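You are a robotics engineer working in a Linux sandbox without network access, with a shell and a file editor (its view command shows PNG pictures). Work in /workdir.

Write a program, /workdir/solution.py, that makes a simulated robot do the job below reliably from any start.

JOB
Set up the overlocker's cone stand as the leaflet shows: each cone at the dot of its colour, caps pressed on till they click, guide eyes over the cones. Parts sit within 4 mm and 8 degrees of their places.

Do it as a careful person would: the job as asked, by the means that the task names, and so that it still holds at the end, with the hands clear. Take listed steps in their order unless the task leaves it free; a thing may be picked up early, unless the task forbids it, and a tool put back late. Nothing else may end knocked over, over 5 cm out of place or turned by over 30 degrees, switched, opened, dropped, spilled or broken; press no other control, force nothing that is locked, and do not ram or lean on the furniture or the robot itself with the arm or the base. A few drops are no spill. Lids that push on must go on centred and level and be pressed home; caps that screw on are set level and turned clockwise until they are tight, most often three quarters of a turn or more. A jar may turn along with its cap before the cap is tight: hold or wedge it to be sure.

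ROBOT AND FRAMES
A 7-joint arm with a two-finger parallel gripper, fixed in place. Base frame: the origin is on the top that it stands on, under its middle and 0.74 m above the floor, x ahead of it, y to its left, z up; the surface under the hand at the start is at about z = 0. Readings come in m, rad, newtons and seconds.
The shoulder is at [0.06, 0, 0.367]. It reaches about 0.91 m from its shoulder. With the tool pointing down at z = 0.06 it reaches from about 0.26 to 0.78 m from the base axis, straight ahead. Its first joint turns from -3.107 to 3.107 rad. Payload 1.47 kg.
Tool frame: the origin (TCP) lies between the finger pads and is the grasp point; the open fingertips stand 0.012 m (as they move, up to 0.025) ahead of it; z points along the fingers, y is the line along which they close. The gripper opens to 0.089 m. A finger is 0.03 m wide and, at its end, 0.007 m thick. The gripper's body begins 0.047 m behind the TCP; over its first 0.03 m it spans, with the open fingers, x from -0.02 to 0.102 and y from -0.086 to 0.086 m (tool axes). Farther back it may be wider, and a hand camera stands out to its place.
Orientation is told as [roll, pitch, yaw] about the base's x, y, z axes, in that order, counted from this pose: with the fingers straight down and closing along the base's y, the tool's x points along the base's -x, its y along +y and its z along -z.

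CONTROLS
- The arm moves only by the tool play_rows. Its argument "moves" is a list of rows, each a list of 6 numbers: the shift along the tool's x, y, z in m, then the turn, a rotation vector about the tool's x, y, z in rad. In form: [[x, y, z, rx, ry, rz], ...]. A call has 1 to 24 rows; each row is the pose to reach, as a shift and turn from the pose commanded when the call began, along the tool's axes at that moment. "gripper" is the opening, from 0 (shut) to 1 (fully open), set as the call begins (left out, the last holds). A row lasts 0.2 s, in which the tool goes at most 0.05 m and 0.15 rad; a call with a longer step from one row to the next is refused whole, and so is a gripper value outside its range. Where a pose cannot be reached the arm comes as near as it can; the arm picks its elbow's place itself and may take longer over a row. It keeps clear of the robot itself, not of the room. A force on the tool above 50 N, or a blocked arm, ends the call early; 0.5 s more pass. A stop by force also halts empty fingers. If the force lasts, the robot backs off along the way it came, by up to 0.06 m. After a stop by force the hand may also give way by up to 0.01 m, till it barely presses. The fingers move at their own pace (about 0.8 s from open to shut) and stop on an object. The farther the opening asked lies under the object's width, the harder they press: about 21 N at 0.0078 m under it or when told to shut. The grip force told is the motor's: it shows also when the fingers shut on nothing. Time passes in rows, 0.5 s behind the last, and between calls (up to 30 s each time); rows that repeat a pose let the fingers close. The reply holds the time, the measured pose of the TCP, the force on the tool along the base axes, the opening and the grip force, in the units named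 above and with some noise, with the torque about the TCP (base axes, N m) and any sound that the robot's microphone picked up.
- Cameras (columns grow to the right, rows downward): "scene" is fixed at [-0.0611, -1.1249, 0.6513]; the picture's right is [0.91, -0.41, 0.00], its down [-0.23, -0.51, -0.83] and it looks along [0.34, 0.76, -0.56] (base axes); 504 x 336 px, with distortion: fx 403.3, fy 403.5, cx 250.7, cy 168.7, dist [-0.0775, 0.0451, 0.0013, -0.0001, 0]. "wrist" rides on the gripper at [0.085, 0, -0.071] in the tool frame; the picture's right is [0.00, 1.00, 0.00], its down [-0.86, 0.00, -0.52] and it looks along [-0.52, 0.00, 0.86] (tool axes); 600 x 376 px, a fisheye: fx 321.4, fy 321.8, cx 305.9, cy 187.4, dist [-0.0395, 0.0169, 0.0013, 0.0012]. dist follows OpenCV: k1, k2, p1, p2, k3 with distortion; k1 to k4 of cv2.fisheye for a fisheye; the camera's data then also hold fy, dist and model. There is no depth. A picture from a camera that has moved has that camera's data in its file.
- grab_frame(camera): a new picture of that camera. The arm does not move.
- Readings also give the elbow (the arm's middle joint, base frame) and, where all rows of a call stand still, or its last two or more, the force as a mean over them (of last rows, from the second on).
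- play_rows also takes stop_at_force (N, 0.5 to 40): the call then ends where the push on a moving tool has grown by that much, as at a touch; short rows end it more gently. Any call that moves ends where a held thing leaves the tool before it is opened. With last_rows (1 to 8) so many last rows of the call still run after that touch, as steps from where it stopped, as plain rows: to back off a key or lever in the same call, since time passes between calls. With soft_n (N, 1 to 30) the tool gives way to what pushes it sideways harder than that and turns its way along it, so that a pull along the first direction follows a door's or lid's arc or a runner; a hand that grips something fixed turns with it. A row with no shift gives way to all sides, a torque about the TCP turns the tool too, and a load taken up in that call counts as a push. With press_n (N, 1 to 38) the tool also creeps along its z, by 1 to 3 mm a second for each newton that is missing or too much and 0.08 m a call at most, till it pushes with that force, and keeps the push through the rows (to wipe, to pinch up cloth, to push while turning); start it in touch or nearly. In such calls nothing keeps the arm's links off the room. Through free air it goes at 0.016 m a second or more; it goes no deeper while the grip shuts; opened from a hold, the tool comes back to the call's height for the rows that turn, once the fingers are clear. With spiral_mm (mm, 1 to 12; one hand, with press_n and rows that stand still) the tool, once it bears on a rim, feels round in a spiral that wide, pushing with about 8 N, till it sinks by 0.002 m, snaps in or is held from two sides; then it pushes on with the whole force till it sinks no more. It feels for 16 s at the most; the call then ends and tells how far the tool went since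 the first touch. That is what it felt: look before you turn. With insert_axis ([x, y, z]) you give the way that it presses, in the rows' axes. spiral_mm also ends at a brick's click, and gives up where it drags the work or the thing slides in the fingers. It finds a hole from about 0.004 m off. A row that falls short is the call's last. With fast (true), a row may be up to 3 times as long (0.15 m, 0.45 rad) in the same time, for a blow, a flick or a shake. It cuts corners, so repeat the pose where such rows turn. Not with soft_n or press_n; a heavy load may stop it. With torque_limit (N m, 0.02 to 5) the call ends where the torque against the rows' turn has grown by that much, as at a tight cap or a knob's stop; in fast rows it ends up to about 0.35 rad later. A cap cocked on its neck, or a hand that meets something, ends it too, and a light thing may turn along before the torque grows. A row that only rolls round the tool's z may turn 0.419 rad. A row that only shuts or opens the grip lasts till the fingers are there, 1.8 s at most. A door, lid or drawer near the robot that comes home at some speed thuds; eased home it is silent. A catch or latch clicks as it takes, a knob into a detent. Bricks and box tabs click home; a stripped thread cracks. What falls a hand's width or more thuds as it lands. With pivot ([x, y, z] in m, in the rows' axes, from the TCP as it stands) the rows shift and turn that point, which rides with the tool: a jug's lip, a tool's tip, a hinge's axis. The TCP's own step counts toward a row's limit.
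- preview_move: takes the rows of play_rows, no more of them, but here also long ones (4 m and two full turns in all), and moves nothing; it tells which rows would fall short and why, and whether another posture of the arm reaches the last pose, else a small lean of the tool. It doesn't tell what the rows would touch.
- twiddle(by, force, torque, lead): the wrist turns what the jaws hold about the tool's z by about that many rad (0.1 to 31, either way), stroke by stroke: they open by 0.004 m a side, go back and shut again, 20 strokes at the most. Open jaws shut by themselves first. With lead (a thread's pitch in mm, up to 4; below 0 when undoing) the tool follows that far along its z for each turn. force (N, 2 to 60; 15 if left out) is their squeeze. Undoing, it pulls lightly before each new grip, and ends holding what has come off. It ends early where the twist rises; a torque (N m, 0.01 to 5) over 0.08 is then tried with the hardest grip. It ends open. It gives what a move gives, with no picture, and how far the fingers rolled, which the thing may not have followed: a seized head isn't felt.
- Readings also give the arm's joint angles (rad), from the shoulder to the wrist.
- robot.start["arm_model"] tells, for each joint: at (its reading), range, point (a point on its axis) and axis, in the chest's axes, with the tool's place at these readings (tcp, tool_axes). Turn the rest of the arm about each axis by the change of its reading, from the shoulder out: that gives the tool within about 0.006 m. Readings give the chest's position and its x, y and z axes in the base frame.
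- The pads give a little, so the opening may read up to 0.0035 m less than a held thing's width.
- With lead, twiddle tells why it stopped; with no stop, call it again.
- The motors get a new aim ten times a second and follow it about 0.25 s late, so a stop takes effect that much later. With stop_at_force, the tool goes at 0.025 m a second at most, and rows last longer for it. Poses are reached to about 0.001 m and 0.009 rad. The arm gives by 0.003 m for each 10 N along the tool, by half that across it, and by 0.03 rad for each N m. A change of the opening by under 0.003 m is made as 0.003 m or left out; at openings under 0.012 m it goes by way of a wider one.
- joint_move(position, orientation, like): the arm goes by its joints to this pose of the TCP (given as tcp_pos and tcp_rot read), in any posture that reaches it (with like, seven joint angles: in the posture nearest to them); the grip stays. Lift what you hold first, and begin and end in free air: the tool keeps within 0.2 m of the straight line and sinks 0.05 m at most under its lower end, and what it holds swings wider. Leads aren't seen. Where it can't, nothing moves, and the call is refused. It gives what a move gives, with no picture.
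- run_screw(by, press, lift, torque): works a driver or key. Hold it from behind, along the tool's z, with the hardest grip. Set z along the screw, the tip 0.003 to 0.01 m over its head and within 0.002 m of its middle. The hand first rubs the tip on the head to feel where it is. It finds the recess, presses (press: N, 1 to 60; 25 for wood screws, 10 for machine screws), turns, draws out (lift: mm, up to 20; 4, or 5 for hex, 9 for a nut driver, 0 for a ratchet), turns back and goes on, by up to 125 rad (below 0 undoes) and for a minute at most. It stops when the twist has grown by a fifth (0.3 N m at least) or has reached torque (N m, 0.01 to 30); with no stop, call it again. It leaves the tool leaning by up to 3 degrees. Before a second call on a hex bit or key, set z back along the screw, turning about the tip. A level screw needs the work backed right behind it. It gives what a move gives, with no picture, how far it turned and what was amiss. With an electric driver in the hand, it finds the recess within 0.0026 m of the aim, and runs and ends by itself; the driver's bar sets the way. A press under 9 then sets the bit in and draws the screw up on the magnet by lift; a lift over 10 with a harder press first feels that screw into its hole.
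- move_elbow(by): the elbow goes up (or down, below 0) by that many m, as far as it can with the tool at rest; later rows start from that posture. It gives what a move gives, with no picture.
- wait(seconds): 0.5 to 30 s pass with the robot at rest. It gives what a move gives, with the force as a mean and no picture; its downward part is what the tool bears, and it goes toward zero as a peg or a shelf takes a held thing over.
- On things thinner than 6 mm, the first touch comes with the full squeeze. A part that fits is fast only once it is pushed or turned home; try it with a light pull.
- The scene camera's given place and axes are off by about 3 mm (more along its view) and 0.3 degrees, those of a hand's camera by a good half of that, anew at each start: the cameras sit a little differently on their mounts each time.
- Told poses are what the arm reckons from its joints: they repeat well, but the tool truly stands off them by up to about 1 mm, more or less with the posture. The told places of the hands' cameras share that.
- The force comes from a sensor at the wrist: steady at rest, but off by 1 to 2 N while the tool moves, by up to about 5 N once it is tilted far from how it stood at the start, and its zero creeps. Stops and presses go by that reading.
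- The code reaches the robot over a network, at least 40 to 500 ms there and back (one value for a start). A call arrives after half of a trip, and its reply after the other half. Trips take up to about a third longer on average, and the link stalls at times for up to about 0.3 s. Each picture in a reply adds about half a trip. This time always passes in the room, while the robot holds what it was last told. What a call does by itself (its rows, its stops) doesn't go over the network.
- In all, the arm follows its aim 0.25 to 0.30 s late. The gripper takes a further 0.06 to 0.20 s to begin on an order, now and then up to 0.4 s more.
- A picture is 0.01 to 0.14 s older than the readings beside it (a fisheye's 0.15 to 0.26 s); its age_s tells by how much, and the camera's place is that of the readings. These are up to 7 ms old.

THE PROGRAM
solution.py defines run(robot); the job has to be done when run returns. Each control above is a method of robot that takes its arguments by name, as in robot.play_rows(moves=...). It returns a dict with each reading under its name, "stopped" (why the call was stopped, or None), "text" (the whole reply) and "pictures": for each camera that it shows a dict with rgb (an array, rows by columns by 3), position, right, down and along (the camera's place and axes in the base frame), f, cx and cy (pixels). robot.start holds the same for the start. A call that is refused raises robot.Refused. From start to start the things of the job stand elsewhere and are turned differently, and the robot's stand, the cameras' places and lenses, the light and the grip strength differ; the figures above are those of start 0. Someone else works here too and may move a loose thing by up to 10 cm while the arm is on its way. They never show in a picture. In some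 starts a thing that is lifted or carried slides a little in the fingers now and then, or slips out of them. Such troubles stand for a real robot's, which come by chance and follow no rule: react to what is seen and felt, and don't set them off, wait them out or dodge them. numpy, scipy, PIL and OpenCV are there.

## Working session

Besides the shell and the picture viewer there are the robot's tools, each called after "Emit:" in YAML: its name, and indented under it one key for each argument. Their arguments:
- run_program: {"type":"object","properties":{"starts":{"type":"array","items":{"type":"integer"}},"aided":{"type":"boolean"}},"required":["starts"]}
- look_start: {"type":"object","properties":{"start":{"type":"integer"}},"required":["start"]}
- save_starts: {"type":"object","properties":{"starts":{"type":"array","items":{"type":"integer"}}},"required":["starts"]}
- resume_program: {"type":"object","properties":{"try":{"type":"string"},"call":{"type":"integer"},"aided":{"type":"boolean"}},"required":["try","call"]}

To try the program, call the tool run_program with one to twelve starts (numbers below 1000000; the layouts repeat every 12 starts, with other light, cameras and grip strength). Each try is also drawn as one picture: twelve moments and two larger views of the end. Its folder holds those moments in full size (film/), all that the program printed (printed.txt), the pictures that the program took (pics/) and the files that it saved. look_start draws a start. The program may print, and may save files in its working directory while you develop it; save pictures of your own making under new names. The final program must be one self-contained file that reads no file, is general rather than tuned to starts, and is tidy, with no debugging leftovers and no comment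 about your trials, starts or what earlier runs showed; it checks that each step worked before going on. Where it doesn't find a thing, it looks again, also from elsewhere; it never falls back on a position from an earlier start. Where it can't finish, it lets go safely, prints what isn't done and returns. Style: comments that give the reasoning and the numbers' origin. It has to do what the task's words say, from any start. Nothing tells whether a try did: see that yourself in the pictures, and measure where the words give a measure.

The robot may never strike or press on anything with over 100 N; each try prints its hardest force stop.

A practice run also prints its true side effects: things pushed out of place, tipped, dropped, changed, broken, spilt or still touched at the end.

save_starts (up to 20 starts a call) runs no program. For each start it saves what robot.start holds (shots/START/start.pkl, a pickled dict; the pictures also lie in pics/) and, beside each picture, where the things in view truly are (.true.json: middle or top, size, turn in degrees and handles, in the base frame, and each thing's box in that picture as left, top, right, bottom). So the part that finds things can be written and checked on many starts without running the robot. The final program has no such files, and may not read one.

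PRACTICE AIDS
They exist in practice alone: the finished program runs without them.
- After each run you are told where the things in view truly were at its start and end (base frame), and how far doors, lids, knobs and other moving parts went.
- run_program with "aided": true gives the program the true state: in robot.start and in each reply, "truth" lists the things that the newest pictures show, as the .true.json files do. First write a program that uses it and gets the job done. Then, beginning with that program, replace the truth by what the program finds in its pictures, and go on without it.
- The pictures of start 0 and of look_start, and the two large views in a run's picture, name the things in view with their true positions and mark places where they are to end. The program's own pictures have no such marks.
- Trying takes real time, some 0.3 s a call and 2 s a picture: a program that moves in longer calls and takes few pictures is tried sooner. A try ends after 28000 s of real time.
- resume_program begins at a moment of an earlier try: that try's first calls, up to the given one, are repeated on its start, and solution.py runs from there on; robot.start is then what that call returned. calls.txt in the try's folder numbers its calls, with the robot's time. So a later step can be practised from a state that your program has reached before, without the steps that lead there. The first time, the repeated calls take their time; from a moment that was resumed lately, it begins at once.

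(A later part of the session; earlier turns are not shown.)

```bash
cd /workdir && cat src/60_bench.py
```

```text
# ---------------------------------------------------------------- what stands where

# Standard deviations of shift and turn for a fit: of a round thing flat on the table, of any other, of a
# thing left free, and of the arm's own reckoning of where its camera is.
STANDS_ROUND = (0.01, 0.01, 1e-5, 1e-5, 1e-5, 1e-5)
STANDS_FLAT = (0.01, 0.01, 1e-5, 1e-5, 1e-5, 0.1)
MAST_STANDS = (0.002, 0.002, 0.0005, 0.008, 0.008, 0.03)
LIES, LEANS = (0.005, 0.005, 1e-5, 1e-5, 1e-5, 0.15), (0.005, 0.005, 0.005, 0.15, 0.15, 0.15)
FREE = (0.01, 0.01, 0.01, 0.03, 0.03, 0.03)
RECKONING = (0.0006, 0.0006, 0.0006, 0.001, 0.001, 0.001)

ROUND = ("pad", "holder", "cone", "cap")
COUNT = {"block": 1, "mast": 1, "cone": 4, "bar": 1, "pad": 4, "holder": 4, "cap": 4}
# The leaflet's steps in their order, each as the kind of part and its pin.
STEPS = [(kind, pin) for kind in ROUND for pin in range(4)] + [("mast", None), ("bar", None)]
# Height of each part's foot in its place, and where it first meets its pin, socket or mast. Holders and
# cones stand on the 8 mm pads; the mast reaches 14 mm into the bar.
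SEATS = {"pad": PLATE_TOP, "holder": PLATE_TOP + 0.008, "cone": PLATE_TOP + 0.008, "cap": PIN_SHOULDER,
         "mast": PLATE_TOP, "bar": PLATE_TOP + MAST_LENGTH - 0.014}
ENTRIES = {**dict.fromkeys(ROUND, PIN_TOP), "mast": SOCKET_TOP, "bar": PLATE_TOP + MAST_LENGTH}
CATCHES = {**ENTRIES, **dict.fromkeys(("pad", "holder", "cone"), PIN_SHOULDER)}
# Turns in degrees to try on a first guess: the block is spotted without its turn, the bar without its side.
YAWS = {"block": range(0, 90, 10), "bar": (-2, 0, 2, 178, 180, 182), "mast": (-2, 0, 2)}
# The ways in which a part can come to rest, the handiest first. Cones, holders and caps lie on two rims of
# unlike size. The bar also rests on its end, on its back with the eyes up, and upside down.
RESTS = {kind: [turn(*spin) for spin in spins] for kind, spins in {
    "pad": [(0, 0, 0), (0, np.pi / 2, 0)],
    "holder": [(0, 0, 0), (0, 1.79, 0), (0, np.pi, 0)],
    "cone": [(0, 0, 0), (0, 1.65, 0), (0, np.pi, 0)],
    "cap": [(0, 0, 0), (0, 1.96, 0), (0, np.pi, 0)],
    "mast": [(0, np.pi / 2, 0)],
    "bar": [(0, 0, 0), (0, np.pi / 2, 0), (0, -np.pi / 2, 0), (-np.pi / 2, 0, 0), (np.pi, 0, 0)]}.items()}
END_FOR_END = pose(MAST_LENGTH * UP, turn(y=np.pi))


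def laid(shape, rotation, over, level=0.0):
    """The pose at which the shape, so turned, has its middle over a place and its lowest point at a level."""
    corner = np.r_[(over[:2] - (rotation @ shape.centre)[:2]), level - (shape.skin @ rotation[2]).min()]
    return pose(corner, rotation)


def right_way_up(kind, where, views):
    """False for a bar that shows the black mouth of its socket although this pose has that face down."""
    if kind != "bar" or where[2, 2] < 0.5:
        return True
    top = apply(where, (0, 0, 0.0177 - SOCKET_TOP))
    steps = [HOLE.step_in(views, pose(top + move))[0] for move in grid(0.006, 0.003)]
    note("   hole", np.min(steps))
    return not np.min(steps) < -0.7


class Part:
    """A loose part. One that does not stand upright on the bare table (the mast: on its block) is `astray`,
    and keeps the views and the kind of doubt with which it was fitted."""

    def __init__(self, kind, where, hue=0.0, support=1.0, merit=1.0, doubt=None, views=()):
        self.kind, self.shape, self.pose, self.hue = kind, SHAPES[kind], where, hue
        self.support, self.merit = support, merit
        self.astray, self.doubt, self.views = doubt is not None, doubt, list(views)

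    @property
    def middle(self):
        return apply(self.pose, self.shape.centre)

    def refit(self, views, blockers):
        """Fits a part that is astray. The mast lies on a face; its glints would only mislead about that."""
        doubt = np.multiply(self.doubt, (1, 1, 1, 0.05 if self.kind == "mast" else 1, 1, 1))
        return fit(views, self.shape, self.pose, doubt, blockers, axes=turn(z=heading(self.pose[:3, 2])),
                   pivot=self.shape.centre)


class Bench:
    """The stand, the leaflet and the parts, as far as the pictures have shown them. `mounted` holds, for
    each step done, the part's pose on the stand; `gaps` are places where a part was lost sight of."""

    def __init__(self):
        self.stand = self.leaflet = None
        self.hues, self.loose, self.homes, self.gaps, self.mounted = [], [], [], [], {}
        # The camera's true seat against its told one, and the covariance of that and of the stand's pose.
        # The seat is told to about 2 mm, twice that along the view, and 0.004 rad.
        self.mount, self.doubt = np.eye(4), np.diag([0.002, 0.002] + [0.004] * 4 + [0] * 6) ** 2

    def on_stand(self, without=None):
        return [(SHAPES[step[0]], self.stand @ where) for step, where in self.mounted.items() if step != without]

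    def things(self, without=None):
        """(shape, pose) of all that is known to be there, but for one loose part or one step's part."""
        fixed = [(MOUNT, np.eye(4)), (STAND, self.stand), (LEAFLET, self.leaflet)]
        return ([thing for thing in fixed if thing[1] is not None] + self.on_stand(without)
                + [(part.shape, part.pose) for part in self.loose if part is not without])

    def all(self, kind):
        return [part for part in self.loose if part.kind == kind]

    def seat(self, step):
        """Where the step's part belongs, in the stand's frame. The mast has play, and the bar follows its top."""
        kind, pin = step
        if kind == "bar":
            top = apply(self.mounted["mast", None], MAST_LENGTH * UP)
            return pose((top[0], top[1], SEATS[kind]))
        return pose((0, SOCKET_Y, SEATS[kind]) if pin is None else (PIN_X[pin], 0, SEATS[kind]))

    def find_stand(self, views):
        """The plate shows as a pale slab; its pins, dots and socket tell which way round it stands."""
        found = sorted((hit for view in views for hit in LOOKS["stand"].spot(view, (0.3, 0), 0.8, 0.007)),
                       key=lambda hit: -hit[0])
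        guesses = [where @ pose(rotation=turn(z=flip)) @ pose((0, -STAND.centre[1], 0))
                   for (_, where), flip in itertools.product(found[:3], (0, np.pi))]
        fits = []
        for guess, view in itertools.product(guesses, views):
            load = [(SHAPES[step[0]], guess @ where) for step, where in self.mounted.items()]
            fits.append(fit([view], STAND, search([view], STAND, guess, load, grid(0.014, 0.002)), STANDS_FLAT, load))
        best = max(fits, key=lambda one: one.support * one.seen, default=Fit(None))
        note("find stand", best.support, best.seen)
        if best.support > 0.7:
            self.stand = best.pose
            self.loosen(0.02)
        return best.support > 0.7

    def loosen(self, by):
        """Allows for the stand having moved by about that much, also at the ends of its 0.3 m."""
        self.doubt[6:, 6:] += np.diag([by, by, 0, 0, 0, by / 0.15]) ** 2

    def sight_stand(self, view, blockers=()):
        """Fits the stand in one picture of the hand's camera; False if the picture speaks against it. A
        good fit updates both the stand's place and the camera's seat, as in a Kalman filter."""
        view.pose, blockers = view.told @ self.mount, self.on_stand() + list(blockers)
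        found = fit([view], STAND, self.stand, FREE, blockers, reaches=(6, 4, 3, 2, 2, 1.5))
        if found.support < 0.85 or self.doubt[6, 6] > 0.002 ** 2:
            guess = search([view], STAND, self.stand, blockers, grid(0.012, 0.0015))
            found = max(found, fit([view], STAND, guess, FREE, blockers, reaches=(6, 4, 3, 2, 2, 1.5)),
                        key=lambda one: one.support)
        miss = np.r_[(found.pose - self.stand)[:3, 3], rotvec(found.pose[:3, :3] @ self.stand[:3, :3].T)]
        note("sight stand support %.2f seen %.2f" % (found.support, found.seen), miss * 1e3)
        if found.support > 0.75 and found.seen > 0.25:
            axes = view.pose[:3, :3]
            lever = np.cross(axes.T, found.pose[:3, 3] - view.eye).T
            slope = np.c_[-np.block([[axes, lever], [0 * axes, axes]]), np.eye(6)]
            noise = found.spread + np.diag(RECKONING) ** 2
            # Four standard deviations off, it is the stand that has moved.
            if np.any(miss[:2] ** 2 > 16 * np.diag(slope @ self.doubt @ slope.T + noise)[:2]):
                self.loosen(0.005)
            gain = self.doubt @ slope.T @ np.linalg.inv(slope @ self.doubt @ slope.T + noise)
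            step, self.doubt = gain @ miss, self.doubt - gain @ slope @ self.doubt
            self.mount = self.mount @ pose(step[:3], turn(*step[3:6]))
            self.stand = pose(self.stand[:3, 3] + step[6:9], turn(z=step[11]) @ self.stand[:3, :3])
            view.pose = view.told @ self.mount
        return found.support > 0.7 or found.seen < 0.1

    def read_stand(self, views):
        """Reads the dots' hues and finds the leaflet, which stands somewhere behind the stand."""
        self.hues = [hue_of(DOT.step_in(views, self.stand @ pose((x, DOT_Y, 0)))) for x in PIN_X]
        fits = []
        for yaw in np.linspace(-0.24, 0.24, 13):
            guess = self.stand @ pose((0, 0.19, 0.005), turn(z=yaw) @ turn(x=-LEAFLET_LEAN))
            guess = search(views, LEAFLET, guess, [], grid(0.12, 0.004, self.stand[:3, 0], 0.7 * self.stand[:3, 1]))
            fits.append(fit(views, LEAFLET, guess, (0.02, 0.02, 0.003, 0.02, 1e-5, 0.1), axes=self.stand[:3, :3]))
        self.leaflet = max(fits, key=lambda one: one.support).pose
        note("hues", np.degrees(self.hues), "leaflet", max(one.support for one in fits))

    def seated(self, step, views):
        """The pose on the stand of the step's part, if the views show it within the task's 4 mm and 8
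        degrees of its place. A cap stands 3 mm higher until it is pressed."""
        (kind, pin), seat, blockers = step, self.stand @ self.seat(step), self.things(step)
        doubt = (0.001, 0.001, 0.001) + ((0.008, 0.008, 1e-5) if kind in ROUND else (0.015, 0.015, 0.02))
        found = max((fit(views, SHAPES[kind], shifted(seat, rise * UP), doubt, blockers)
                     for rise in ((0, 0.003) if kind == "cap" else (0,))), key=lambda one: one.support)
        off, angle = gap(found.pose, seat)
        # Black on dark felt, half of a holder's outline may not show; with no holder, a tenth of it finds edges.
        shown = found.support > (0.33 if kind == "holder" else 0.53)
        # Among the stand's own edges, those of a cone or of the thin mast can be found by chance. So the cone
        # has to show its dot's colour, and the socket must not show its hole, which is darker by 0.9 or more.
        if kind == "cone":
            shown &= same_hue(hue_of(LOOKS[kind].step_in(views, seat, blockers)), self.hues[pin])
        if kind == "mast":
            shown &= HOLE.step_in(views, self.stand @ pose((0, SOCKET_Y, 0)), self.on_stand(step))[0] > -0.5
        note("seated", step, "support %.2f seen %.2f" % (found.support, found.seen), (found.pose - seat)[:3, 3] * 1e3, angle)
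        if shown and off < (0.006 if kind == "cap" else 0.004) and angle < np.radians(8):
            return inverse(self.stand) @ found.pose if kind == "mast" else self.seat(step)

    def confirm(self, kind, guess, views, without=None, reach=0.006, yaws=(0,)):
        """The part that stands upright within reach of the guess, if outline and colours both bear it out."""
        shape, look, blockers = SHAPES[kind], LOOKS[kind], self.things(without)
        views = [view for view in views if self.covers(view, kind, guess, without)]
        if not views:
            return None
        moves = grid(reach, reach / 10, guess[:3, 0] * (2 if kind == "bar" else 1), guess[:3, 1])
        guesses = [search(views, shape, guess @ pose(rotation=turn(z=yaw)), blockers, moves) for yaw in np.radians(yaws)]
        found = max((fit(views, shape, guess, STANDS_ROUND if kind in ROUND else STANDS_FLAT, blockers)
                     for guess in guesses), key=lambda one: one.support)
        steps = [look.steps(view, found.pose, blockers) for view in views]
        likeness = max((look.likeness(step).mean() for step in steps if len(step) >= 4), default=0)
        note("   confirm", kind, found.pose[:2, 3], "moved %.1f" % (1e3 * gap(found.pose, guess)[0]), len(views), "support %.2f like %.2f" % (found.support, likeness))
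        # In the hand's shadow the colours are weak; a very clean outline then has to do.
        if found.support > 0.55 and found.support + min(likeness, 0.3) > 0.85 and right_way_up(kind, found.pose, views):
            hue = hue_of(look.step_in(views, found.pose, blockers))
            return Part(kind, found.pose, hue, found.support, found.support + likeness / 5)

    def confirm_mast(self, views, reach):
        """The mast in its block, or standing on it within reach of the hole. It is too thin to spot from above."""
        shape, blockers = SHAPES["mast"], self.things()
        guesses = [search(views, shape, shifted(block.pose, level * UP), blockers, grid(play, 0.001))
                   for block in self.all("block") for level, play in ((MAST_REST, 0), (BLOCK_TOP, reach))]
        found = max((fit(views, shape, guess, MAST_STANDS, blockers) for guess in guesses),
                    key=lambda one: one.support, default=Fit(None))
        note("   mast in block", found.support, found.seen, found.pose if found.pose is None else found.pose[:3, 3])
        if found.support > 0.6:
            return Part("mast", found.pose, merit=found.support + 0.2)

    def confirm_astray(self, kind, guess, views):
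        """The likeliest pose of a part that lies near the guess: at rest in any of its ways, on the table,
        on a pad or on the plate, or else leaning. Its merit is the support of its outline."""
        shape, blockers, over = SHAPES[kind], self.things(), guess[:3, 3] + 0.025 * UP
        views = sorted((view for view in views if view.shows(over[None], blockers)[0]),
                       key=lambda view: np.linalg.norm(view.eye - over))[:4]
        # Its height shows only in pictures from different places.
        if not views or np.ptp([view.eye for view in views], axis=0).max() < 0.08:
            return None
        raised = clearance(guess[None, None, :3, 3], blockers, 0.2)[0] < shape.radius
        moves = grid(0.016, 0.002, guess[:3, 0] * (1 if kind in ROUND else 2), guess[:3, 1])

        def scored(rotation, level):
            where = laid(shape, rotation, over, level)
            outlines = [Outline(view, shape, where, blockers) for view in views]
            # A pose that is mostly hidden must not win by its few points.
            score = (sum(one.best_shift(moves) for one in outlines if len(one.points))
                     / sum(len(one.points) + 0.2 * one.all for one in outlines))
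            return np.max(score), shifted(where, moves[np.argmax(score)])

        guesses = []
        for rest, level in itertools.product(RESTS[kind], (0, 0.008, PLATE_TOP) if raised else (0,)):
            yaws = YAWS[kind] if kind not in ROUND else range(0, 360, 15) if abs(rest[2, 2]) < 0.9 else (0,)
            guesses += sorted((scored(guess[:3, :3] @ turn(z=yaw) @ rest, level) for yaw in np.radians(yaws)),
                              key=lambda one: -one[0])[:2]
        parts = []
        for (_, where), doubt in itertools.product(sorted(guesses, key=lambda one: -one[0])[:10], (LIES, LEANS)):
            found = Part(kind, where, doubt=doubt).refit(views, blockers)
            # Nothing floats, or reaches deep into the table or its neighbours.
            outer, inner = (apply(found.pose, shape.centre + share * (shape.skin - shape.centre)) for share in (1, 0.7))
            outer, inner = (min(points[:, 2].min(), clearance(points[None], blockers)[0]) for points in (outer, inner))
            likely = outer < 0.004 and inner > -0.001 and right_way_up(kind, found.pose, views)
            # A free fit always finds a little more support.
            merit = found.support * min(1, found.seen + 0.5) - 0.07 * (doubt is LEANS) - 0.3 * (not likely)
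            parts.append(Part(kind, found.pose, merit=merit, doubt=doubt, views=views))
        part = max(parts, key=lambda one: one.merit)
        part.hue = hue_of(LOOKS[kind].step_in(views, pose(part.middle - LOOKS[kind].level * UP), blockers))
        note("   astray", kind, guess[:2, 3], part.middle, "lean %.0f" % np.degrees(lean_of(part.pose)), len(views), "merit %.2f" % part.merit, "free" if part.doubt is LEANS else "")
        return None if kind == "cone" and np.isnan(part.hue) else part

    def covers(self, view, kind, where, without=None, spokes=4):
        """Whether the view would show such a part there: near enough, and that many of its 12 sides."""
        return (np.linalg.norm(view.eye - where[:3, 3]) < 0.65
                and len(LOOKS[kind].steps(view, where, self.things(without))) >= spokes)

    def in_plain_view(self, part, view, spokes):
        return not part.astray and part.kind != "mast" and self.covers(view, part.kind, part.pose, part, spokes)

    def missing(self, kind):
        return COUNT[kind] - len(self.all(kind)) - sum(step[0] == kind for step in self.mounted)

    def lose(self, part):
        """Forgets a part that is not where it was; the mast goes with its block."""
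        self.loose = [other for other in self.loose if other is not part
                      and not (part.kind == "block" and other.kind == "mast" and not other.astray)]
        self.gaps.append(part.middle)

    def recheck(self, part, views):
        """Corrects a loose part's place from the views; False if it is not there any more."""
        blockers = self.things(part)
        if part.astray:
            found, both = part.refit(views, blockers), part.refit(part.views + views, blockers)
            note("   recheck astray", found.support, found.seen, both.support, (both.pose - part.pose)[:3, 3] * 1e3, gap(both.pose, part.pose)[1])
            seen = both if found.support > 0.5 else None
        elif part.kind == "mast":
            found = fit(views, part.shape, part.pose, MAST_STANDS, blockers)
            note("   mast", found.support, (found.pose - part.pose)[:3, 3] * 1e3)
            seen = found if found.support > 0.55 else None
        else:
            seen = self.confirm(part.kind, part.pose, views, part)
        if seen:
            part.pose = seen.pose
        else:
            self.lose(part)
        return bool(seen)

    def review(self, views):
        """Checks the loose parts that these views show well."""
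        for part in list(self.loose):
            if any(self.in_plain_view(part, view, 9) for view in views):
                self.recheck(part, views)

    def guesses(self, kind, views, middle, reach, anywhere):
        """The likeliest distinct places for such a part. `anywhere` takes in the stand's plate."""
        cell = 0.003 if kind in ROUND else 0.004
        hits = [(score, where, view) for view in views for score, where in LOOKS[kind].spot(view, middle, reach, cell, anywhere)]
        taken = [thing for thing in self.things() if not (anywhere and thing[0] is STAND)]
        found = []
        for _, where, view in sorted(hits, key=lambda hit: -hit[0]):
            centre = (where[:3, 3] + LOOKS[kind].level * UP)[None]
            if (len(found) < (13 if anywhere else 3 * COUNT[kind] + 1) and all(gap(where, other)[0] > 0.015 for other in found)
                    and clearance(centre[None], taken)[0] > 0.006 and view.shows(centre, taken)[0]):
                found.append(where)
        return found

    def find_missing(self, views, middle, reach, least=0.0):
        """Adds the best new finds, as many as are missing. Given `least`, the merit asked of them, parts
        that are astray count too; an upright one wins by its colours unless they fit much better."""
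        for kind in filter(self.missing, COUNT):
            found = [self.confirm_mast(views, 0.02)] if kind == "mast" else []
            guesses = self.guesses(kind, views, middle, reach, bool(least)) if least or kind != "mast" else []
            if least and least < 0.7 and kind == "cap":
                # White on the pale plate, a cap shows by its outline alone.
                guesses += [self.stand @ pose((x, y, 0)) for x in np.arange(-0.135, 0.14, 0.03) for y in (-0.035, -0.01, 0.015, 0.042)]
            for guess in guesses:
                upright = kind != "mast" and self.confirm(kind, guess, views, reach=0.016, yaws=YAWS.get(kind, (0,)))
                astray = least and kind in RESTS and self.confirm_astray(kind, guess, views)
                standing = upright and upright.support > (astray.merit - 0.08 if astray else 0.8 if least else 0)
                found.append(upright if standing else astray)
            for part in sorted(filter(None, found), key=lambda part: -part.merit):
                others = [thing for thing in self.things() if not (part.astray and thing[0] is STAND)]
                if self.missing(kind) and part.merit > least and clearance(part.middle[None, None], others)[0] > 0:
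                    self.loose.append(part)

    def free_spots(self, without=None):
        """Roomy places in easy reach. Between the places where parts stood at first there is surely table."""
        spots = np.array([(a + b) / 2 for a, b in itertools.combinations_with_replacement(self.homes, 2)])
        merit = (clearance(spots[:, None] + 0.01 * UP, self.things(without), 0.15)
                 - 0.3 * np.abs(np.linalg.norm(spots - AXIS, axis=1) - 0.47))
        best = []
        for spot in spots[np.argsort(-merit)]:
            if len(best) < 4 and all(np.linalg.norm(spot - other) > 0.06 for other in best):
                best.append(spot)
        return best


class Load:
    """The part in the hand; `hold` is its pose in the tool's frame."""

    def __init__(self, part, tool, grip):
        self.part, self.grip, self.hold = part, grip, inverse(tool) @ part.pose
        if part.kind == "mast" and np.linalg.norm(self.hold[:3, 3]) < MAST_LENGTH / 2:
            # Its two ends are alike: the one in the fingers is the top.
            self.hold = self.hold @ END_FOR_END
        # The fingers bring the part to their middle as they shut.
        self.hold[1, 3] -= apply(self.hold, (grip.floor + grip.depth) * UP)[1]
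```

```bash
cd /workdir && cat src/70_planning.py
```

```text
# ---------------------------------------------------------------- planning grasps and routes

class Grip:
    """How a kind of part is held. `floor` is the height over the part's foot of the fingers' lowest corner.
    A tilted finger meets the part's axis at most `rise` above that corner, and `depth` behind its tip."""

    def __init__(self, width, floor, rise, depth=0.0, sides=range(0, 360, 15)):
        self.width, self.floor, self.rise, self.depth, self.sides = width, floor, rise, depth, np.radians(sides)
        # 7 mm a side to come in, 4 mm a side to let go; 9 mm under the width gives the full grip on a rigid
        # part, and about 5 N on the soft felt.
        self.open, self.loose, self.shut = width + 0.014, width + 0.008, width - 0.009

    def hold(self, side, tilt):
        """The tool's pose in the part's frame. The fingers' faces stay along the part's axis."""
        along = min(0.015, self.rise / max(abs(np.sin(tilt)), 1e-6))
        point = [np.sign(tilt) * (0.015 - along), 0, fingertip(self.width) - self.depth]
        axes = hand_turn(side, tilt)
        return pose((self.floor + along * abs(np.sin(tilt)) + self.depth * np.cos(tilt)) * UP - axes @ point, axes)


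# Each floor keeps about 2 mm over the table or over the wider part of the thing below.
GRIPS = {"pad": Grip(0.0494, 0.0018, 0.0015), "holder": Grip(0.0154, 0.0258, 0.003),
         "cone": Grip(0.043, 0.036, 0.015, 0.014), "cap": Grip(0.0158, 0.0045, 0.003),
         "mast": Grip(0.0098, 0.16, 0.015, 0.014, range(0, 360, 90)), "bar": Grip(0.0198, 0.003, 0.004, sides=(0, 180))}
TILTS = (0, -0.2, 0.2, -0.35, 0.35, -0.5, 0.5, -0.65, 0.65, -0.8, -0.95, -1.1, -1.25)
# The hand looks at a part from this far back; a part waits this high over its pin while the hand looks.
APPROACH, HOVER = 0.1, 0.02


def backed(tool, by):
    return tool @ pose((0, 0, -by))


def hull(opening):
    """Points all over the hand, in the tool's frame."""
    return np.vstack([HAND.skin, fingers(opening).skin])


def room(tools, points, obstacles):
    """For each tool pose, how far its points stay from the obstacles, up to 30 mm; none under the table."""
    points = carried(tools, points)
    return np.where(points[..., 2].min(1) > 0.0005, clearance(points, obstacles, 0.03), -1)


def strain(chain, tools, obstacles=()):
    """How awkward the arm is at these poses: 0 when easy, infinite out of reach or with the forearm within
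    10 mm of an obstacle. Folded past 2.75 rad the elbow wanders aside; under 0.9 the arm is nearly straight."""
    joints, reached = chain.plain(np.asarray(tools))
    cost = 2 * np.maximum(joints[:, 3] - 2.75, 0) + 2 * np.maximum(0.9 - joints[:, 3], 0) + 0.05 * np.abs(joints[:, 6])
    clear = clearance(chain.links(joints), [thing for thing in obstacles if thing[0] is not MOUNT], 0.07) > 0.065
    return np.where(reached & clear & (chain.slack(joints) > 0.17) & (np.abs(joints[:, 6]) < 2.8), cost, np.inf)


def ranked(chain, stacks, costs, points, obstacles, least, tried=()):
    """Yields the stacks of tool poses that are in reach and at least that clear: the easy, roomy ones first,
    and last those that are like a pose `tried` in vain."""
    if not len(stacks):
        return
    stacks = np.asarray(stacks)
    costs = costs + np.maximum(strain(chain, stacks[:, 0], obstacles), strain(chain, stacks[:, -1], obstacles))
    for tool in tried:
        angles = np.linalg.norm(rotvec(stacks[:, 0, :3, :3] @ tool[:3, :3].T), axis=1)
        costs = costs + np.maximum(0, 1 - angles) * (np.linalg.norm(stacks[:, 0, :3, 3] - tool[:3, 3], axis=1) < 0.04)
    queue = sorted((cost, False, index) for index, cost in enumerate(costs) if np.isfinite(cost))
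    while queue:
        cost, checked, index = heapq.heappop(queue)
        if checked:
            yield stacks[index]
            continue
        free = room(stacks[index], points, obstacles).min()
        if free > least:
            heapq.heappush(queue, (cost + 40 * max(0.012 - free, 0), True, index))


def grasps(chain, part, obstacles, tried):
    """Stacks of poses from the grasp back along the fingers, which is the way the hand comes in."""
    grip = GRIPS[part.kind]
    choices = list(itertools.product(grip.sides, TILTS))
    stacks = [[backed(part.pose @ grip.hold(*choice), by) for by in np.linspace(0, APPROACH, 5)] for choice in choices]
    return ranked(chain, stacks, np.abs(choices)[:, 1], hull(grip.open), obstacles, 0.003, tried)


def placings(chain, kind, hold, seat, entry, obstacles, tried=()):
    """Stacks of poses from where the part is let go up to where it hovers over the height `entry`."""
    grip, depth, low = GRIPS[kind], entry - seat[2, 3], 0
    if kind == "pad":
        # The pin is longer than the fingers: a pad is let go before the palm meets it, and slides down the rest.
        lifts = np.arange(0, 0.06, 0.002)
        pin = apply(hold, np.outer(np.linspace(0, depth, 30), UP)[None] - np.outer(lifts, UP)[:, None])
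        low = lifts[np.argmax(HAND.distance(pin).min(1) > 0.007)]
    stacks = [[seat @ pose(height * UP, turn(z=side)) @ inverse(hold) for height in np.linspace(low, depth + HOVER, 5)]
              for side in (grip.sides if kind != "bar" else [0])]
    return ranked(chain, stacks, np.zeros(len(stacks)), hull(grip.loose), obstacles, 0.002, tried)


# Where a part that is astray can be pinched: the point, the part's width there, and the turn about x that
# lays the fingers' line across it. A lying holder or cap is wide enough off the table only at its rim.
PINCHES = {"pad": [((0, 0, 0.005), 0.0494, 0)],
           "holder": [((0, 0, 0.033), 0.0154, 0), ((0, 0, 0.001), 0.0322, 0)],
           "cone": [((0, 0, 0.04), 0.043, 0)],
           "cap": [((0, 0, 0.013), 0.0158, 0), ((0, 0, 0.0012), 0.03, 0)],
           "mast": [((0, 0, 0.17), 0.0098, 0)],
           "bar": [((x, 0, 0.0088), width, roll) for x in (0, -0.075, 0.075)
                   for width, roll in ((0.0198, 0), (0.0177, np.pi / 2))]}
# Turns that leave a part looking the same.
TWINS = {**{kind: [pose(rotation=turn(z=spin)) for spin in np.radians(range(0, 360, 15))] for kind in ROUND},
         "mast": [flip @ pose(rotation=turn(z=spin)) for spin in np.radians(range(0, 360, 90))
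                  for flip in (np.eye(4), END_FOR_END)],
         "bar": [np.eye(4)]}
# A part let go at this lean still falls upright: it is half of the lean at which it would topple.
SAFE_LEAN = {"pad": 0.4, "holder": 0.45, "cone": 0.3, "cap": 0.55, "mast": 0, "bar": 0}


def pinches(kind, at, width, roll):
    """Yields (cost, tool pose in the part's frame) for the ways to pinch it there with nothing wider between
    the fingers and the palm clear. A pinch near a finger's edge costs more."""
    # The mast's flat faces hold without the fingertips reaching its axis, which lies only 5 mm over the table.
    tip, short = fingertip(width), 0.003 * (kind == "mast")
    for side, tilt, across, depth in itertools.product((0, np.pi), np.arange(-15, 17) * np.pi / 16,
                                                       (-0.011, -0.006, 0, 0.006, 0.011), (0.003, 0.007, 0.014)):
        axes = turn(x=roll) @ hand_turn(side, tilt)
        tool = pose(at - axes @ (across, 0, tip - depth + short), axes)
        points = apply(inverse(tool), SHAPES[kind].skin)
        between = points[(np.abs(points[:, 0]) < 0.017) & (points[:, 2] < tip + 0.002)]
        if (np.abs(between[:, 1]).max(initial=0) < width / 2 + 0.0012
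                and HAND.distance(points[points[:, 2] < -0.035]).min(initial=1) > 0.005):
            yield 25 * abs(across) + 0.002 / depth, tool


def leanings(kind, tool, rest, points):
    """Yields (cost, tool pose) for setting a part down at the origin, so held and to rest so. The fingers' line
    stays level, so that neither is under the part; the hand's `points` stay 3 mm over the table."""
    line = rest @ tool[:3, 1]
    if np.abs(line[:2]).max() > 0.995:
        for share in (0, -0.5, 0.5, -1, 1) if rest[2, 2] > 0.9 and SAFE_LEAN[kind] else (0,):
            hand = laid(SHAPES[kind], turn(*share * SAFE_LEAN[kind] * line) @ rest, np.zeros(2), 0.001) @ tool
            drop, tilt = max(0, 0.003 - apply(hand, points)[:, 2].min()), np.pi - lean_of(hand)
            if drop < (0.012 if kind in ROUND else 0.002) and tilt < 1.3:
                yield share ** 2 + drop / 0.012 + tilt ** 2 / 2, shifted(hand, drop * UP)


def pinchings(chain, part, pinch, rest, obstacles, tried):
    """Like `grasps`, for a part that is astray and is to be set down so as to rest so (None: put in its place)."""
    points, found = hull(pinch[1] + 0.014), {}
    for cost, tool in pinches(part.kind, *pinch):
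        # Over its place the hand must have the camera on top, to see the stand.
        onward = ([1 - tool[2, 0]] * int(tool[2, 2] < -0.3) if rest is None
                  else [cost for cost, _ in leanings(part.kind, tool, rest, points)])
        for hand in (part.pose @ twin @ tool for twin in TWINS[part.kind] if onward):
            if abs(hand[2, 1]) < 0.35 and hand[2, 2] < -0.3 and hand[2, 3] + (points @ hand[2, :3]).min() > 0.0012:
                found[(hand.round(4) + 0.0).tobytes()] = (
                    cost + min(onward) + 2 * abs(hand[2, 1]) + (np.pi - lean_of(hand)) ** 2 / 2, hand)
    found = sorted(found.values(), key=lambda one: one[0])
    for first in range(0, len(found), 600):
        costs, hands = zip(*found[first:first + 600])
        stacks = [[backed(hand, by) for by in np.linspace(0, APPROACH, 5)] for hand in hands]
        yield from ranked(chain, stacks, costs, points, obstacles, 0.002, tried)


def wide_open(load):
    """An opening that leaves a round part free to fall upright between the fingers."""
    return 2 * load.part.shape.solids[0].r0 + 0.008 if load.part.kind in ROUND else load.grip.open


def restings(chain, load, rest, spots, obstacles):
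    """Stacks of poses for setting a part down at one of the spots: where it is let go, the way back along the
    fingers, and the way down to it."""
    kind, hold, points = load.part.kind, load.hold, hull(wide_open(load))
    # Twins that give the hand the same slope differ only by a turn about the vertical.
    ways = {tuple(hand[2].round(2)): (cost, hand) for twin in TWINS[kind]
            for cost, hand in leanings(kind, inverse(hold @ twin), rest, points)}
    stacks, costs = [], []
    for (rank, spot), yaw, (cost, hand) in itertools.product(enumerate(spots), np.radians(range(0, 360, 30)), ways.values()):
        hand = pose(spot, turn(z=yaw)) @ hand
        stacks.append([hand, backed(hand, 0.03), backed(hand, 0.06), shifted(hand, 0.02 * UP), shifted(hand, 0.04 * UP)])
        # A lying part is best taken again if it lies across the arm.
        along = abs((hand @ hold)[:3, 0 if kind == "bar" else 2] @ unit(spot - AXIS))
        costs.append(cost + 0.1 * rank + along * (rest[2, 2] < 0.9))
    return ranked(chain, stacks, costs, np.vstack([points, apply(hold, SHAPES[kind].skin)]), obstacles, 0.008)


def exists(stacks):
    return next(stacks, None) is not None


def route(arm, goal, points, obstacles):
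    """Poses from where the hand is to the goal: up, across and down, as low as is clear by 20 mm (or nearly by
    as much as the two ends are). Near the arm's column and at full stretch it goes up on a slant."""
    start, end = polar(arm.aim), polar(goal)
    ends = room([arm.aim, goal], points, obstacles)
    need = min(0.02, ends.min() - 0.2 * abs(ends.min()))
    heights = np.arange(max(start[2], end[2]), 0.46, 0.04) if ends[1] > 0 else []
    for height, (near, far) in itertools.product(heights, ((0.27, 0.8), (0.36, 0.65), (0.42, 0.52))):
        tops = [np.r_[corner[0], np.clip(corner[1], near, far), height, corner[3:]] for corner in (start, end)]
        corners = [start] + tops + [end]
        checked = curved(corners, 0.015) + [goal]
        if (room(checked, points, obstacles).min() >= need
                and np.isfinite(strain(arm.chain, checked[:2:-3] or [goal], obstacles)).all()):
            return curved(corners) + [goal]


def overlook(target, side=0.0, height=0.42):
    """A pose whose camera looks down at a place from that height: from straight above at middle distance,
    from further out near the arm's column, from further in at the end of its reach."""
    out = (target - AXIS)[:2]
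    azimuth, distance = heading(out), np.linalg.norm(out)
    radius = min(max(0.3 + 0.42 * distance, distance), 0.74)
    axes = hand_turn(azimuth + side, np.arctan2(radius - distance, height) * np.cos(side) - 0.54 * np.cos(side / 2))
    return pose(from_polar(azimuth, radius, height, 0)[:3, 3] - axes @ CAMERA_AT, axes)
```

```bash
cd /workdir && cat src/80_job.py
```

```text
# ---------------------------------------------------------------- the job

TRIES = 7


def name_of(step):
    kind, pin = step
    return kind if pin is None else f"{kind} on pin {pin + 1}"


class Job:
    def __init__(self, robot):
        self.arm, self.bench, self.load = Arm(robot), Bench(), None
        self.setbacks = (Setback, robot.Refused)
        # The steps finished, and the tool poses at which the present step has failed.
        self.done, self.tried = [], []

    # ------------------------------------------------------------ getting about

    def hull(self, opening=0.0):
        points = hull(max(self.arm.width, opening))
        return np.vstack([points, apply(self.load.hold, self.load.part.shape.skin)]) if self.load else points

    def travel(self, stacks, opening=None):
        """Goes to the last pose of the first stack that has a clear route and that the robot can follow."""
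        options = {} if opening is None else {"gripper": share_of(opening)}
        for stack in itertools.islice(stacks, 10):
            path = route(self.arm, stack[-1], self.hull(opening or 0.0), self.bench.things())
            if path and self.arm.allows(path + list(stack[::-1])):
                if not self.arm.play(path, rest=2, **options):
                    raise Setback("the arm stopped on its way")
                return stack
            note("no route", path is None, polar(stack[-1]))
        return None

    def withdraw(self, by=0.06):
        """Leaves the table straight up or back along the fingers, whichever has more room."""
        arm = self.arm
        start = shifted(arm.aim, 0.004 * UP)
        ways = [[start] + straight(start, end, 0.02) for end in (backed(start, by), shifted(start, by * UP))]
        return arm.play(max(ways, key=lambda way: min(room(way[1:], self.hull(), self.bench.things()).min(), 0.01)
                            - np.isinf(strain(arm.chain, way[-1:])[0])))

    def unwind(self):
        """Rows let the elbow drift aside; a move by the joints, high over everything, brings it back up."""
        here = polar(self.arm.aim)
        high = np.array([here[0], 0.45, 0.36, here[3], 0, 0])
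        if self.travel([[from_polar(*high)]]) is not None:
            with contextlib.suppress(self.arm.robot.Refused):
                self.arm.swing_to(from_polar(*high[:3], 0))

    # ------------------------------------------------------------ looking

    def look(self):
        arm, load = self.arm, self.load
        view = View(arm.picture("wrist"), [(fingers(arm.width), arm.tool)])
        view.pose = view.told @ self.bench.mount
        if load:
            view.hand.append((load.part.shape, arm.tool @ load.hold))
        return view

    def tour(self, places, sides=(0.0,)):
        """Yields pictures from above of these places, with the camera turned to these sides."""
        for place, side in itertools.product(places, sides):
            if self.travel([overlook(place, side * share)] for share in (1, 0.5, 0)) is not None:
                yield self.look()

    def view_stand(self):
        """Two pictures of the stand from opposite sides. Where it is not, it is looked for: in the fixed
        camera's picture, and then by a fan of views round the arm."""
        arm, bench = self.arm, self.bench
        here = polar(arm.aim)[0]
        fan = sorted(np.arange(-2.1, 2.2, 0.7), key=lambda azimuth: abs(azimuth - here))
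        others = itertools.chain([None], self.tour(from_polar(azimuth, 0.45, 0, 0)[:3, 3] for azimuth in fan))
        views = []
        for other in others:
            if bench.stand is None or views:
                scene = View(arm.picture("scene"))
                if not bench.find_stand([scene] + ([other] if other else views or [self.look()])):
                    continue
            views = list(self.tour([bench.stand[:3, 3]], (-1.6, 1.6)))
            if any([bench.sight_stand(view) for view in views]):
                return views
        raise Setback("the stand is not to be seen")

    def along_stand(self, places):
        """Places along the row of pins, on both sides of which the parts lie; the nearer end comes first."""
        places = [apply(self.bench.stand, (u, -0.02, 0)) for u in places]
        ends = [np.linalg.norm(place - self.arm.aim[:3, 3]) for place in (places[0], places[-1])]
        return places if ends[0] < ends[1] else places[::-1]

    def survey(self):
        bench = self.bench
        self.unwind()
        views = self.view_stand()
        # A view takes in about 0.3 m to either side; four of them cover a metre of table twice over.
        for view in self.tour(self.along_stand((-0.34, -0.12, 0.12, 0.34))):
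            bench.sight_stand(view)
            views.append(view)
        for view in views:
            view.pose = view.told @ bench.mount
        bench.read_stand(views)
        if np.isnan(bench.hues).any() or any(same_hue(*pair) for pair in itertools.combinations(bench.hues, 2)):
            raise Setback("the dots' colours are not clear")
        bench.find_missing(views, bench.stand[:3, 3], 0.55)
        self.hunt()
        bench.homes = [part.pose[:3, 3] * [1, 1, 0] for part in bench.loose]

    def hunt(self):
        """Looks for missing parts, upright or not: round where they were last, then all over the table, each
        time from a new side. The longer it takes, the less clear a find has to be."""
        bench, views = self.bench, []
        for side, near, least in ((0.0, True, 0.8), (1.5, True, 0.74), (0.0, False, 0.72), (-1.2, False, 0.62)):
            note("missing", {kind: bench.missing(kind) for kind in COUNT if bench.missing(kind)})
            if not any(map(bench.missing, COUNT)):
                bench.gaps = []
                return
            if near:
                # Two views 0.22 m apart tell a part's height to about a millimetre.
                gaps = bench.gaps[-2:]
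                places = [place + turn(z=heading(place - AXIS) + side) @ (0, aside, 0)
                          for place in gaps for aside in (-0.11, 0.11)]
                areas = [(place, 0.3) for place in gaps]
            else:
                places, areas = self.along_stand((-0.45, -0.23, 0, 0.23, 0.45)), [(bench.stand[:3, 3], 0.7)]
            new = list(self.tour(places, [side]))
            views += new
            bench.review(new)
            for middle, reach in areas:
                bench.find_missing(views, middle, reach, least)

    # ------------------------------------------------------------ taking a part

    def take(self, part, grip, stacks):
        """Grasps the part by the first of the stacks that the hand gets to, and lifts it. False if there is none."""
        arm, bench = self.arm, self.bench
        stack = self.travel(stacks, grip.open)
        if stack is None:
            return False
        note("== fetch", part.kind, part.pose[:3, 3], polar(stack[0]), "astray" if part.astray else "")

        # Someone may have moved things meanwhile: the part is checked, and at a first try its neighbours too.
        view, planned = self.look(), part.pose
        near = [other for other in bench.loose if other is not part and not self.tried
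                and np.linalg.norm(other.middle - part.middle) < 0.15 and bench.in_plain_view(other, view, 11)]
        self.tried.append(stack[0])
        if not all([bench.recheck(one, [view]) for one in [part] + near]):
            raise Setback("a part is not where it was")
        goal = part.pose @ inverse(planned) @ stack[0]
        reached = arm.go(backed(goal, 0.05), rest=0) and arm.feel(goal, 4)
        if part.astray and not reached and gap(arm.tool, goal)[0] < 0.004:
            # Its height is less sure: the fingers may touch the table just short of the goal.
            arm.go(shifted(arm.tool, 0.002 * UP))
        elif not reached or gap(arm.tool, goal)[0] > 0.003:
            self.withdraw(0.1)
            bench.lose(part)
            raise Setback("the hand did not get down to the part")

        arm.grip(grip.shut)
        # Felt gives by 7 mm; the other parts read within 3.5 mm of their width.
        least, most = grip.width - (0.009 if part.kind == "pad" else 0.0035), grip.width + 0.0035
        if not arm.holds(grip) or not least < arm.width < most + 0.004 * part.astray:
            arm.grip(grip.open)
            self.withdraw(0.1)
            bench.lose(part)
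            raise Setback("the fingers did not shut on the part")
        self.tried.pop()
        bench.loose.remove(part)
        self.load = Load(part, arm.tool, grip)
        in_block = part.kind == "mast" and not part.astray
        if not ((not in_block or arm.go(shifted(arm.aim, BLOCK_TOP * UP), 0.005)) and self.withdraw() and arm.holds(grip)):
            raise Setback("the part did not come up with the hand")
        return True

    def fetch(self, step):
        """Takes the nearest part that suits the step, by a grasp with which it can also be put in its place."""
        arm, bench, (kind, pin) = self.arm, self.bench, step
        seat = bench.stand @ bench.seat(step)
        if abs(arm.joints[2]) > 0.5:
            self.unwind()
        for _ in range(3):
            parts = [part for part in bench.all(kind) if kind != "cone" or same_hue(part.hue, bench.hues[pin])]
            parts.sort(key=lambda part: np.linalg.norm(part.middle - seat[:3, 3]))
            for part in parts:
                others, grip = bench.things(part), GRIPS[kind]
                if not part.astray:
                    stacks = grasps(arm.chain, part, others, self.tried)
                elif kind == "mast":
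                    # It cannot stand on the table, so it goes to its socket straight from where it lies.
                    stacks = pinchings(arm.chain, part, PINCHES[kind][0], None, others, self.tried)
                else:
                    continue
                if self.take(part, grip, (stack for stack in itertools.islice(stacks, 200) if exists(placings(
                        arm.chain, kind, Load(part, stack[0], grip).hold, seat, ENTRIES[kind], others)))):
                    return
            if not any(map(self.shift, parts)):
                break
        raise Setback(f"no {kind} is to be seen where the hand can take it")

    def shift(self, part):
        """Moves a part that is astray or hemmed in to an open place: upright if the hand can turn it that far,
        else resting so that it can next time. False if the hand finds no way to take it."""
        chain, others, spots = self.arm.chain, self.bench.things(part), self.bench.free_spots(part)
        for rest, pinch in itertools.product(RESTS[part.kind], PINCHES[part.kind]):
            grip = Grip(pinch[1], pinch[0][2], 0)
            stacks = itertools.islice(pinchings(chain, part, pinch, rest, others, self.tried), 30)
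            if self.take(part, grip, (stack for stack in stacks
                                      if exists(restings(chain, Load(part, stack[0], grip), rest, spots, others)))):
                self.set_down()
                self.hunt()
                return True
        return False

    # ------------------------------------------------------------ setting a part down

    def hover(self, seat, entry):
        """Brings the part over its place. Gives the tool's pose at which it is to be let go."""
        arm, load = self.arm, self.load
        stack = self.travel(placings(arm.chain, load.part.kind, load.hold, seat, entry, self.bench.things()))
        if stack is None or not arm.holds(load.grip):
            raise Setback("the part could not be brought to its place")
        note("== place", load.part.kind, seat[:3, 3], polar(stack[0]), "foot", (stack[0] @ load.hold)[2, 3])
        return stack[0]

    def peck(self, low):
        """Taps about the place until the part sinks, each time where the hole is now likeliest. The mast has
        play and is held far from its foot, so it would follow a spiral rather than slide under it."""
        arm, hold = self.arm, self.load.hold
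        level, spots = arm.tool[2, 3], grid(0.004, 0.0002)
        # The aim is good to about 1.2 mm, and the holes have 0.4 mm of play.
        chance = np.exp(-(spots ** 2).sum(1) / (2 * 0.0012 ** 2))
        for _ in range(40):
            missed = (arm.tool @ hold - low @ hold)[:3, 3] * [1, 1, 0]
            note("peck", missed * 1e3, (arm.tool[2, 3] - level) * 1e3)
            chance *= 1 - 0.9 * np.exp(-((spots - missed) ** 2).sum(1) / (2 * 0.0004 ** 2))
            above = shifted(low, spots[chance.argmax()] + (level + 0.002 - low[2, 3]) * UP)
            arm.play([shifted(arm.aim, 0.002 * UP), above])
            arm.feel(shifted(above, -0.006 * UP), step=0.0015)
            if arm.tool[2, 3] < level - 0.0025 or not arm.holds(self.load.grip):
                return True
        return False

    def lower(self, low, entry, catch):
        """Lowers the part from over its place to the tool's pose `low`. It can catch as far down as the height
        `catch`; there the hand feels round for the hole. If it finds none, the part is lifted off again."""
        arm, load, kind = self.arm, self.load, self.load.part.kind
        foot = (low @ load.hold)[2, 3]
        over = shifted(low, (entry + HOVER - foot) * UP)
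        # A part that has slid down in the fingers meets its seat that much sooner. So any touch that comes
        # well below the last catch will do: from there the part can only sink home.
        past = catch - foot - min(0.014, 0.4 * (catch - foot))
        arm.go(over, rest=0)
        for attempt in range(7):
            if not arm.holds(load.grip):
                raise Setback("the part slipped out")
            end = shifted(arm.aim, (low[2, 3] - (0 if kind == "pad" else 0.004) - arm.aim[2, 3]) * UP)
            slow = min(arm.aim[2, 3] - low[2, 3] - (catch - foot - 0.006), arm.aim[2, 3] - end[2, 3])
            if (slow < 0.002 or arm.feel(shifted(arm.aim, -slow * UP), step=0.002)) and arm.aim[2, 3] > end[2, 3] + 0.001:
                arm.feel(end)
            note("foot", (arm.tool @ load.hold - low @ load.hold)[:3, 3] * 1e3)
            level = arm.tool[2, 3]
            if level - low[2, 3] < 0.005:
                break
            # A stop comes late, and the catch may have given way meanwhile.
            arm.feel(shifted(arm.aim, -0.005 * UP), step=0.001)
            if arm.tool[2, 3] < level - 0.003:
                continue
            if level - low[2, 3] < past:
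                break
            if kind in ROUND and attempt < 4:
                arm.press_down(5, 3, spiral_mm=4)
                note("spiral", (arm.tool @ load.hold - low @ load.hold)[:3, 3] * 1e3)
                if arm.tool[2, 3] - low[2, 3] < 0.005:
                    break
            elif not self.peck(low):
                break
        if arm.tool[2, 3] - low[2, 3] < past:
            return True
        arm.go(shifted(arm.aim, (over[2, 3] - arm.aim[2, 3]) * UP), 0.01)
        return False

    def release(self, entry):
        """Opens a little, and rises till the fingers are over the pin and the part."""
        arm, load = self.arm, self.load
        foot = (arm.tool @ load.hold)[:3, 3]
        self.load = None
        self.bench.gaps.append(foot)
        arm.grip(load.grip.loose)
        arm.go(shifted(arm.aim, max(entry + HOVER - foot[2], 0.06) * UP), 0.02, rest=2)

    def place(self, step):
        bench, entry = self.bench, ENTRIES[step[0]]
        for _ in range(3):
            planned = bench.stand
            low = self.hover(planned @ bench.seat(step), entry)
            view = self.look()
            if not bench.sight_stand(view):
                raise Setback("the stand is not where it was")
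            # The camera shares the arm's error in this posture, so the stand as seen from here is what counts.
            here = fit([view], STAND, bench.stand, RECKONING, bench.on_stand(), reaches=(3, 2, 1.5)).pose
            mouth = (*bench.seat(step)[:2, 3], entry)
            off = apply(here, mouth) - apply(planned, mouth)
            note("pin off", off * 1e3)
            reached = self.lower(shifted(low, off * [1, 1, 0]), entry, CATCHES[step[0]])
            bench.loosen(0.0002)
            if reached:
                break
        else:
            raise Setback("the part does not go into its place")
        self.release(entry)
        view = self.look()
        bench.sight_stand(view, [(SHAPES[step[0]], bench.stand @ bench.seat(step))])
        if not self.accept(step, [view]):
            raise Setback("the part is not to be seen in its place")

    def accept(self, step, views):
        where = self.bench.seated(step, views)
        if where is not None:
            self.bench.mounted[step], self.bench.gaps = where, []
        return where is not None

    def press(self, step):
        """Presses a cap home with the shut fingertips, straight down, harder and harder till it clicks."""
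        arm, bench = self.arm, self.bench
        top = apply(bench.stand @ bench.seat(step), CAP_HEIGHT * UP) + fingertip(0) * UP
        stacks = [[pose(top + rise * UP, hand_turn(side)) for rise in (0, 0.03)] for side in np.radians(range(0, 360, 30))]
        stack = self.travel(ranked(arm.chain, stacks, np.zeros(len(stacks)), hull(0), bench.things(step), 0.002), 0.0)
        if stack is None:
            raise Setback("the hand does not get over the cap")
        note("== press", step)
        arm.go(shifted(stack[0], 0.009 * UP))
        arm.feel(shifted(stack[0], -0.001 * UP), step=0.002)
        note("cap top", (arm.tool - stack[0])[:3, 3] * 1e3)
        # Push fits take 5 to about 35 N; 38 N is the most that the robot presses with.
        for force in (14, 26, 38):
            if arm.clicks:
                break
            arm.press_down(force, 7)
            note("pressed", force, (arm.tool - stack[0])[:3, 3] * 1e3, arm.clicks)
        arm.go(stack[-1], 0.02)
        if not arm.clicks:
            raise Setback("the cap did not click")

    # ------------------------------------------------------------ when things go wrong

    def set_down(self):
        """Sets the part in the hand down in the open, in the handiest way of resting that the hand can give it."""
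        arm, bench, load = self.arm, self.bench, self.load
        part, spots = load.part, bench.free_spots()
        stack = self.travel(itertools.chain.from_iterable(itertools.islice(
            restings(arm.chain, load, rest, spots, bench.things()), 4) for rest in RESTS[part.kind]))
        if stack is None or not arm.holds(load.grip):
            raise Setback("the part could not be set down")
        note("== set down", part.kind, stack[0][:3, 3], polar(stack[0]), lean_of(stack[0] @ load.hold))
        arm.feel(stack[0], step=0.003)
        where = arm.tool @ load.hold
        part = Part(part.kind, laid(part.shape, where[:3, :3], apply(where, part.shape.centre)), doubt=LIES)
        self.load = None
        bench.loose.append(part)
        arm.grip(wide_open(load))
        self.withdraw(0.08)
        # How it came to rest has to be seen. Only a bar on its end is too tall and thin to be spotted.
        if part.middle[2] < 0.1:
            bench.lose(part)

    def put_back(self):
        """Empties the hand: a part that is still in it is set down, the mast where it was taken from."""
        arm, load = self.arm, self.load
        if load and not arm.holds(load.grip):
            self.let_go()
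        elif load and load.part.kind == "mast" and not load.part.astray:
            if not self.lower(self.hover(load.part.pose, BLOCK_TOP), BLOCK_TOP, BLOCK_TOP):
                raise Setback("the mast does not go back into its block")
            self.release(BLOCK_TOP)
        elif load:
            self.set_down()

    def let_go(self):
        """Opens where the hand is, and rises over the pins. A part is first lowered onto whatever is under it."""
        arm, load = self.arm, self.load
        if arm.holds(load.grip):
            arm.feel(shifted(arm.aim, -apply(arm.aim, self.hull())[:, 2].min() * UP))
        self.load = None
        self.bench.gaps.append(apply(arm.tool @ load.hold, load.part.shape.centre))
        arm.grip(load.grip.loose)
        arm.go(shifted(arm.aim, max(0.05, PIN_TOP + 0.05 - arm.aim[2, 3]) * UP), 0.02)

    def recover(self, step):
        """Takes stock with an empty hand: where the stand is, whether the part is on it, where the others are.
        Parts that have fallen over are set up again before they get in the way."""
        bench, kind = self.bench, step[0]
        self.put_back()
        self.unwind()
        views = self.view_stand()
        seat = (bench.stand @ bench.seat(step))[:2, 3]
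        if step not in bench.mounted and any(np.linalg.norm(place[:2] - seat) < 0.04 for place in bench.gaps):
            self.accept(step, views)
        bench.review(views)
        self.hunt()
        # A part that is nowhere on the table may have dropped onto a pin.
        for other in STEPS:
            if other[0] == kind and other not in bench.mounted and bench.missing(kind):
                self.accept(other, views)
        for _ in range(3):
            if not any(map(self.shift, [part for part in bench.loose if part.astray and part.kind != "mast"])):
                break

    def persist(self, what, action, recovery=None):
        for attempt in range(TRIES):
            try:
                if attempt and recovery:
                    recovery()
                return action()
            except self.setbacks as why:
                print(f"{what}: {why}")
                note("!! setback", what, why)
        raise Setback(f"{what} failed {TRIES} times")

    def carry_out(self, step):
        if step not in self.bench.mounted:
            self.arm.clicks = 0
            self.fetch(step)
            self.place(step)
        if step[0] == "cap" and not self.arm.clicks:
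            self.press(step)

    def assemble(self):
        self.persist("survey", self.survey)
        for step in STEPS:
            self.tried = []
            self.persist(name_of(step), lambda: self.carry_out(step), lambda: self.recover(step))
            self.done.append(step)
        # All else is held by the caps or holds the bar, and is partly out of sight by now.
        views = self.view_stand()
        self.done = [step for step in STEPS if step[0] not in ("cap", "bar") or self.bench.seated(step, views) is not None]


def run(robot):
    robot = Spy(robot)
    job = Job(robot)
    try:
        job.assemble()
    except job.setbacks as why:
        print(f"Giving up: {why}")
        with contextlib.suppress(*job.setbacks):
            job.put_back()
        with contextlib.suppress(*job.setbacks):
            if job.load:
                job.let_go()
            job.unwind()
    left = [name_of(step) for step in STEPS if step not in job.done]
    print("Not done: " + ", ".join(left) if left else "The cone stand is set up.")
```

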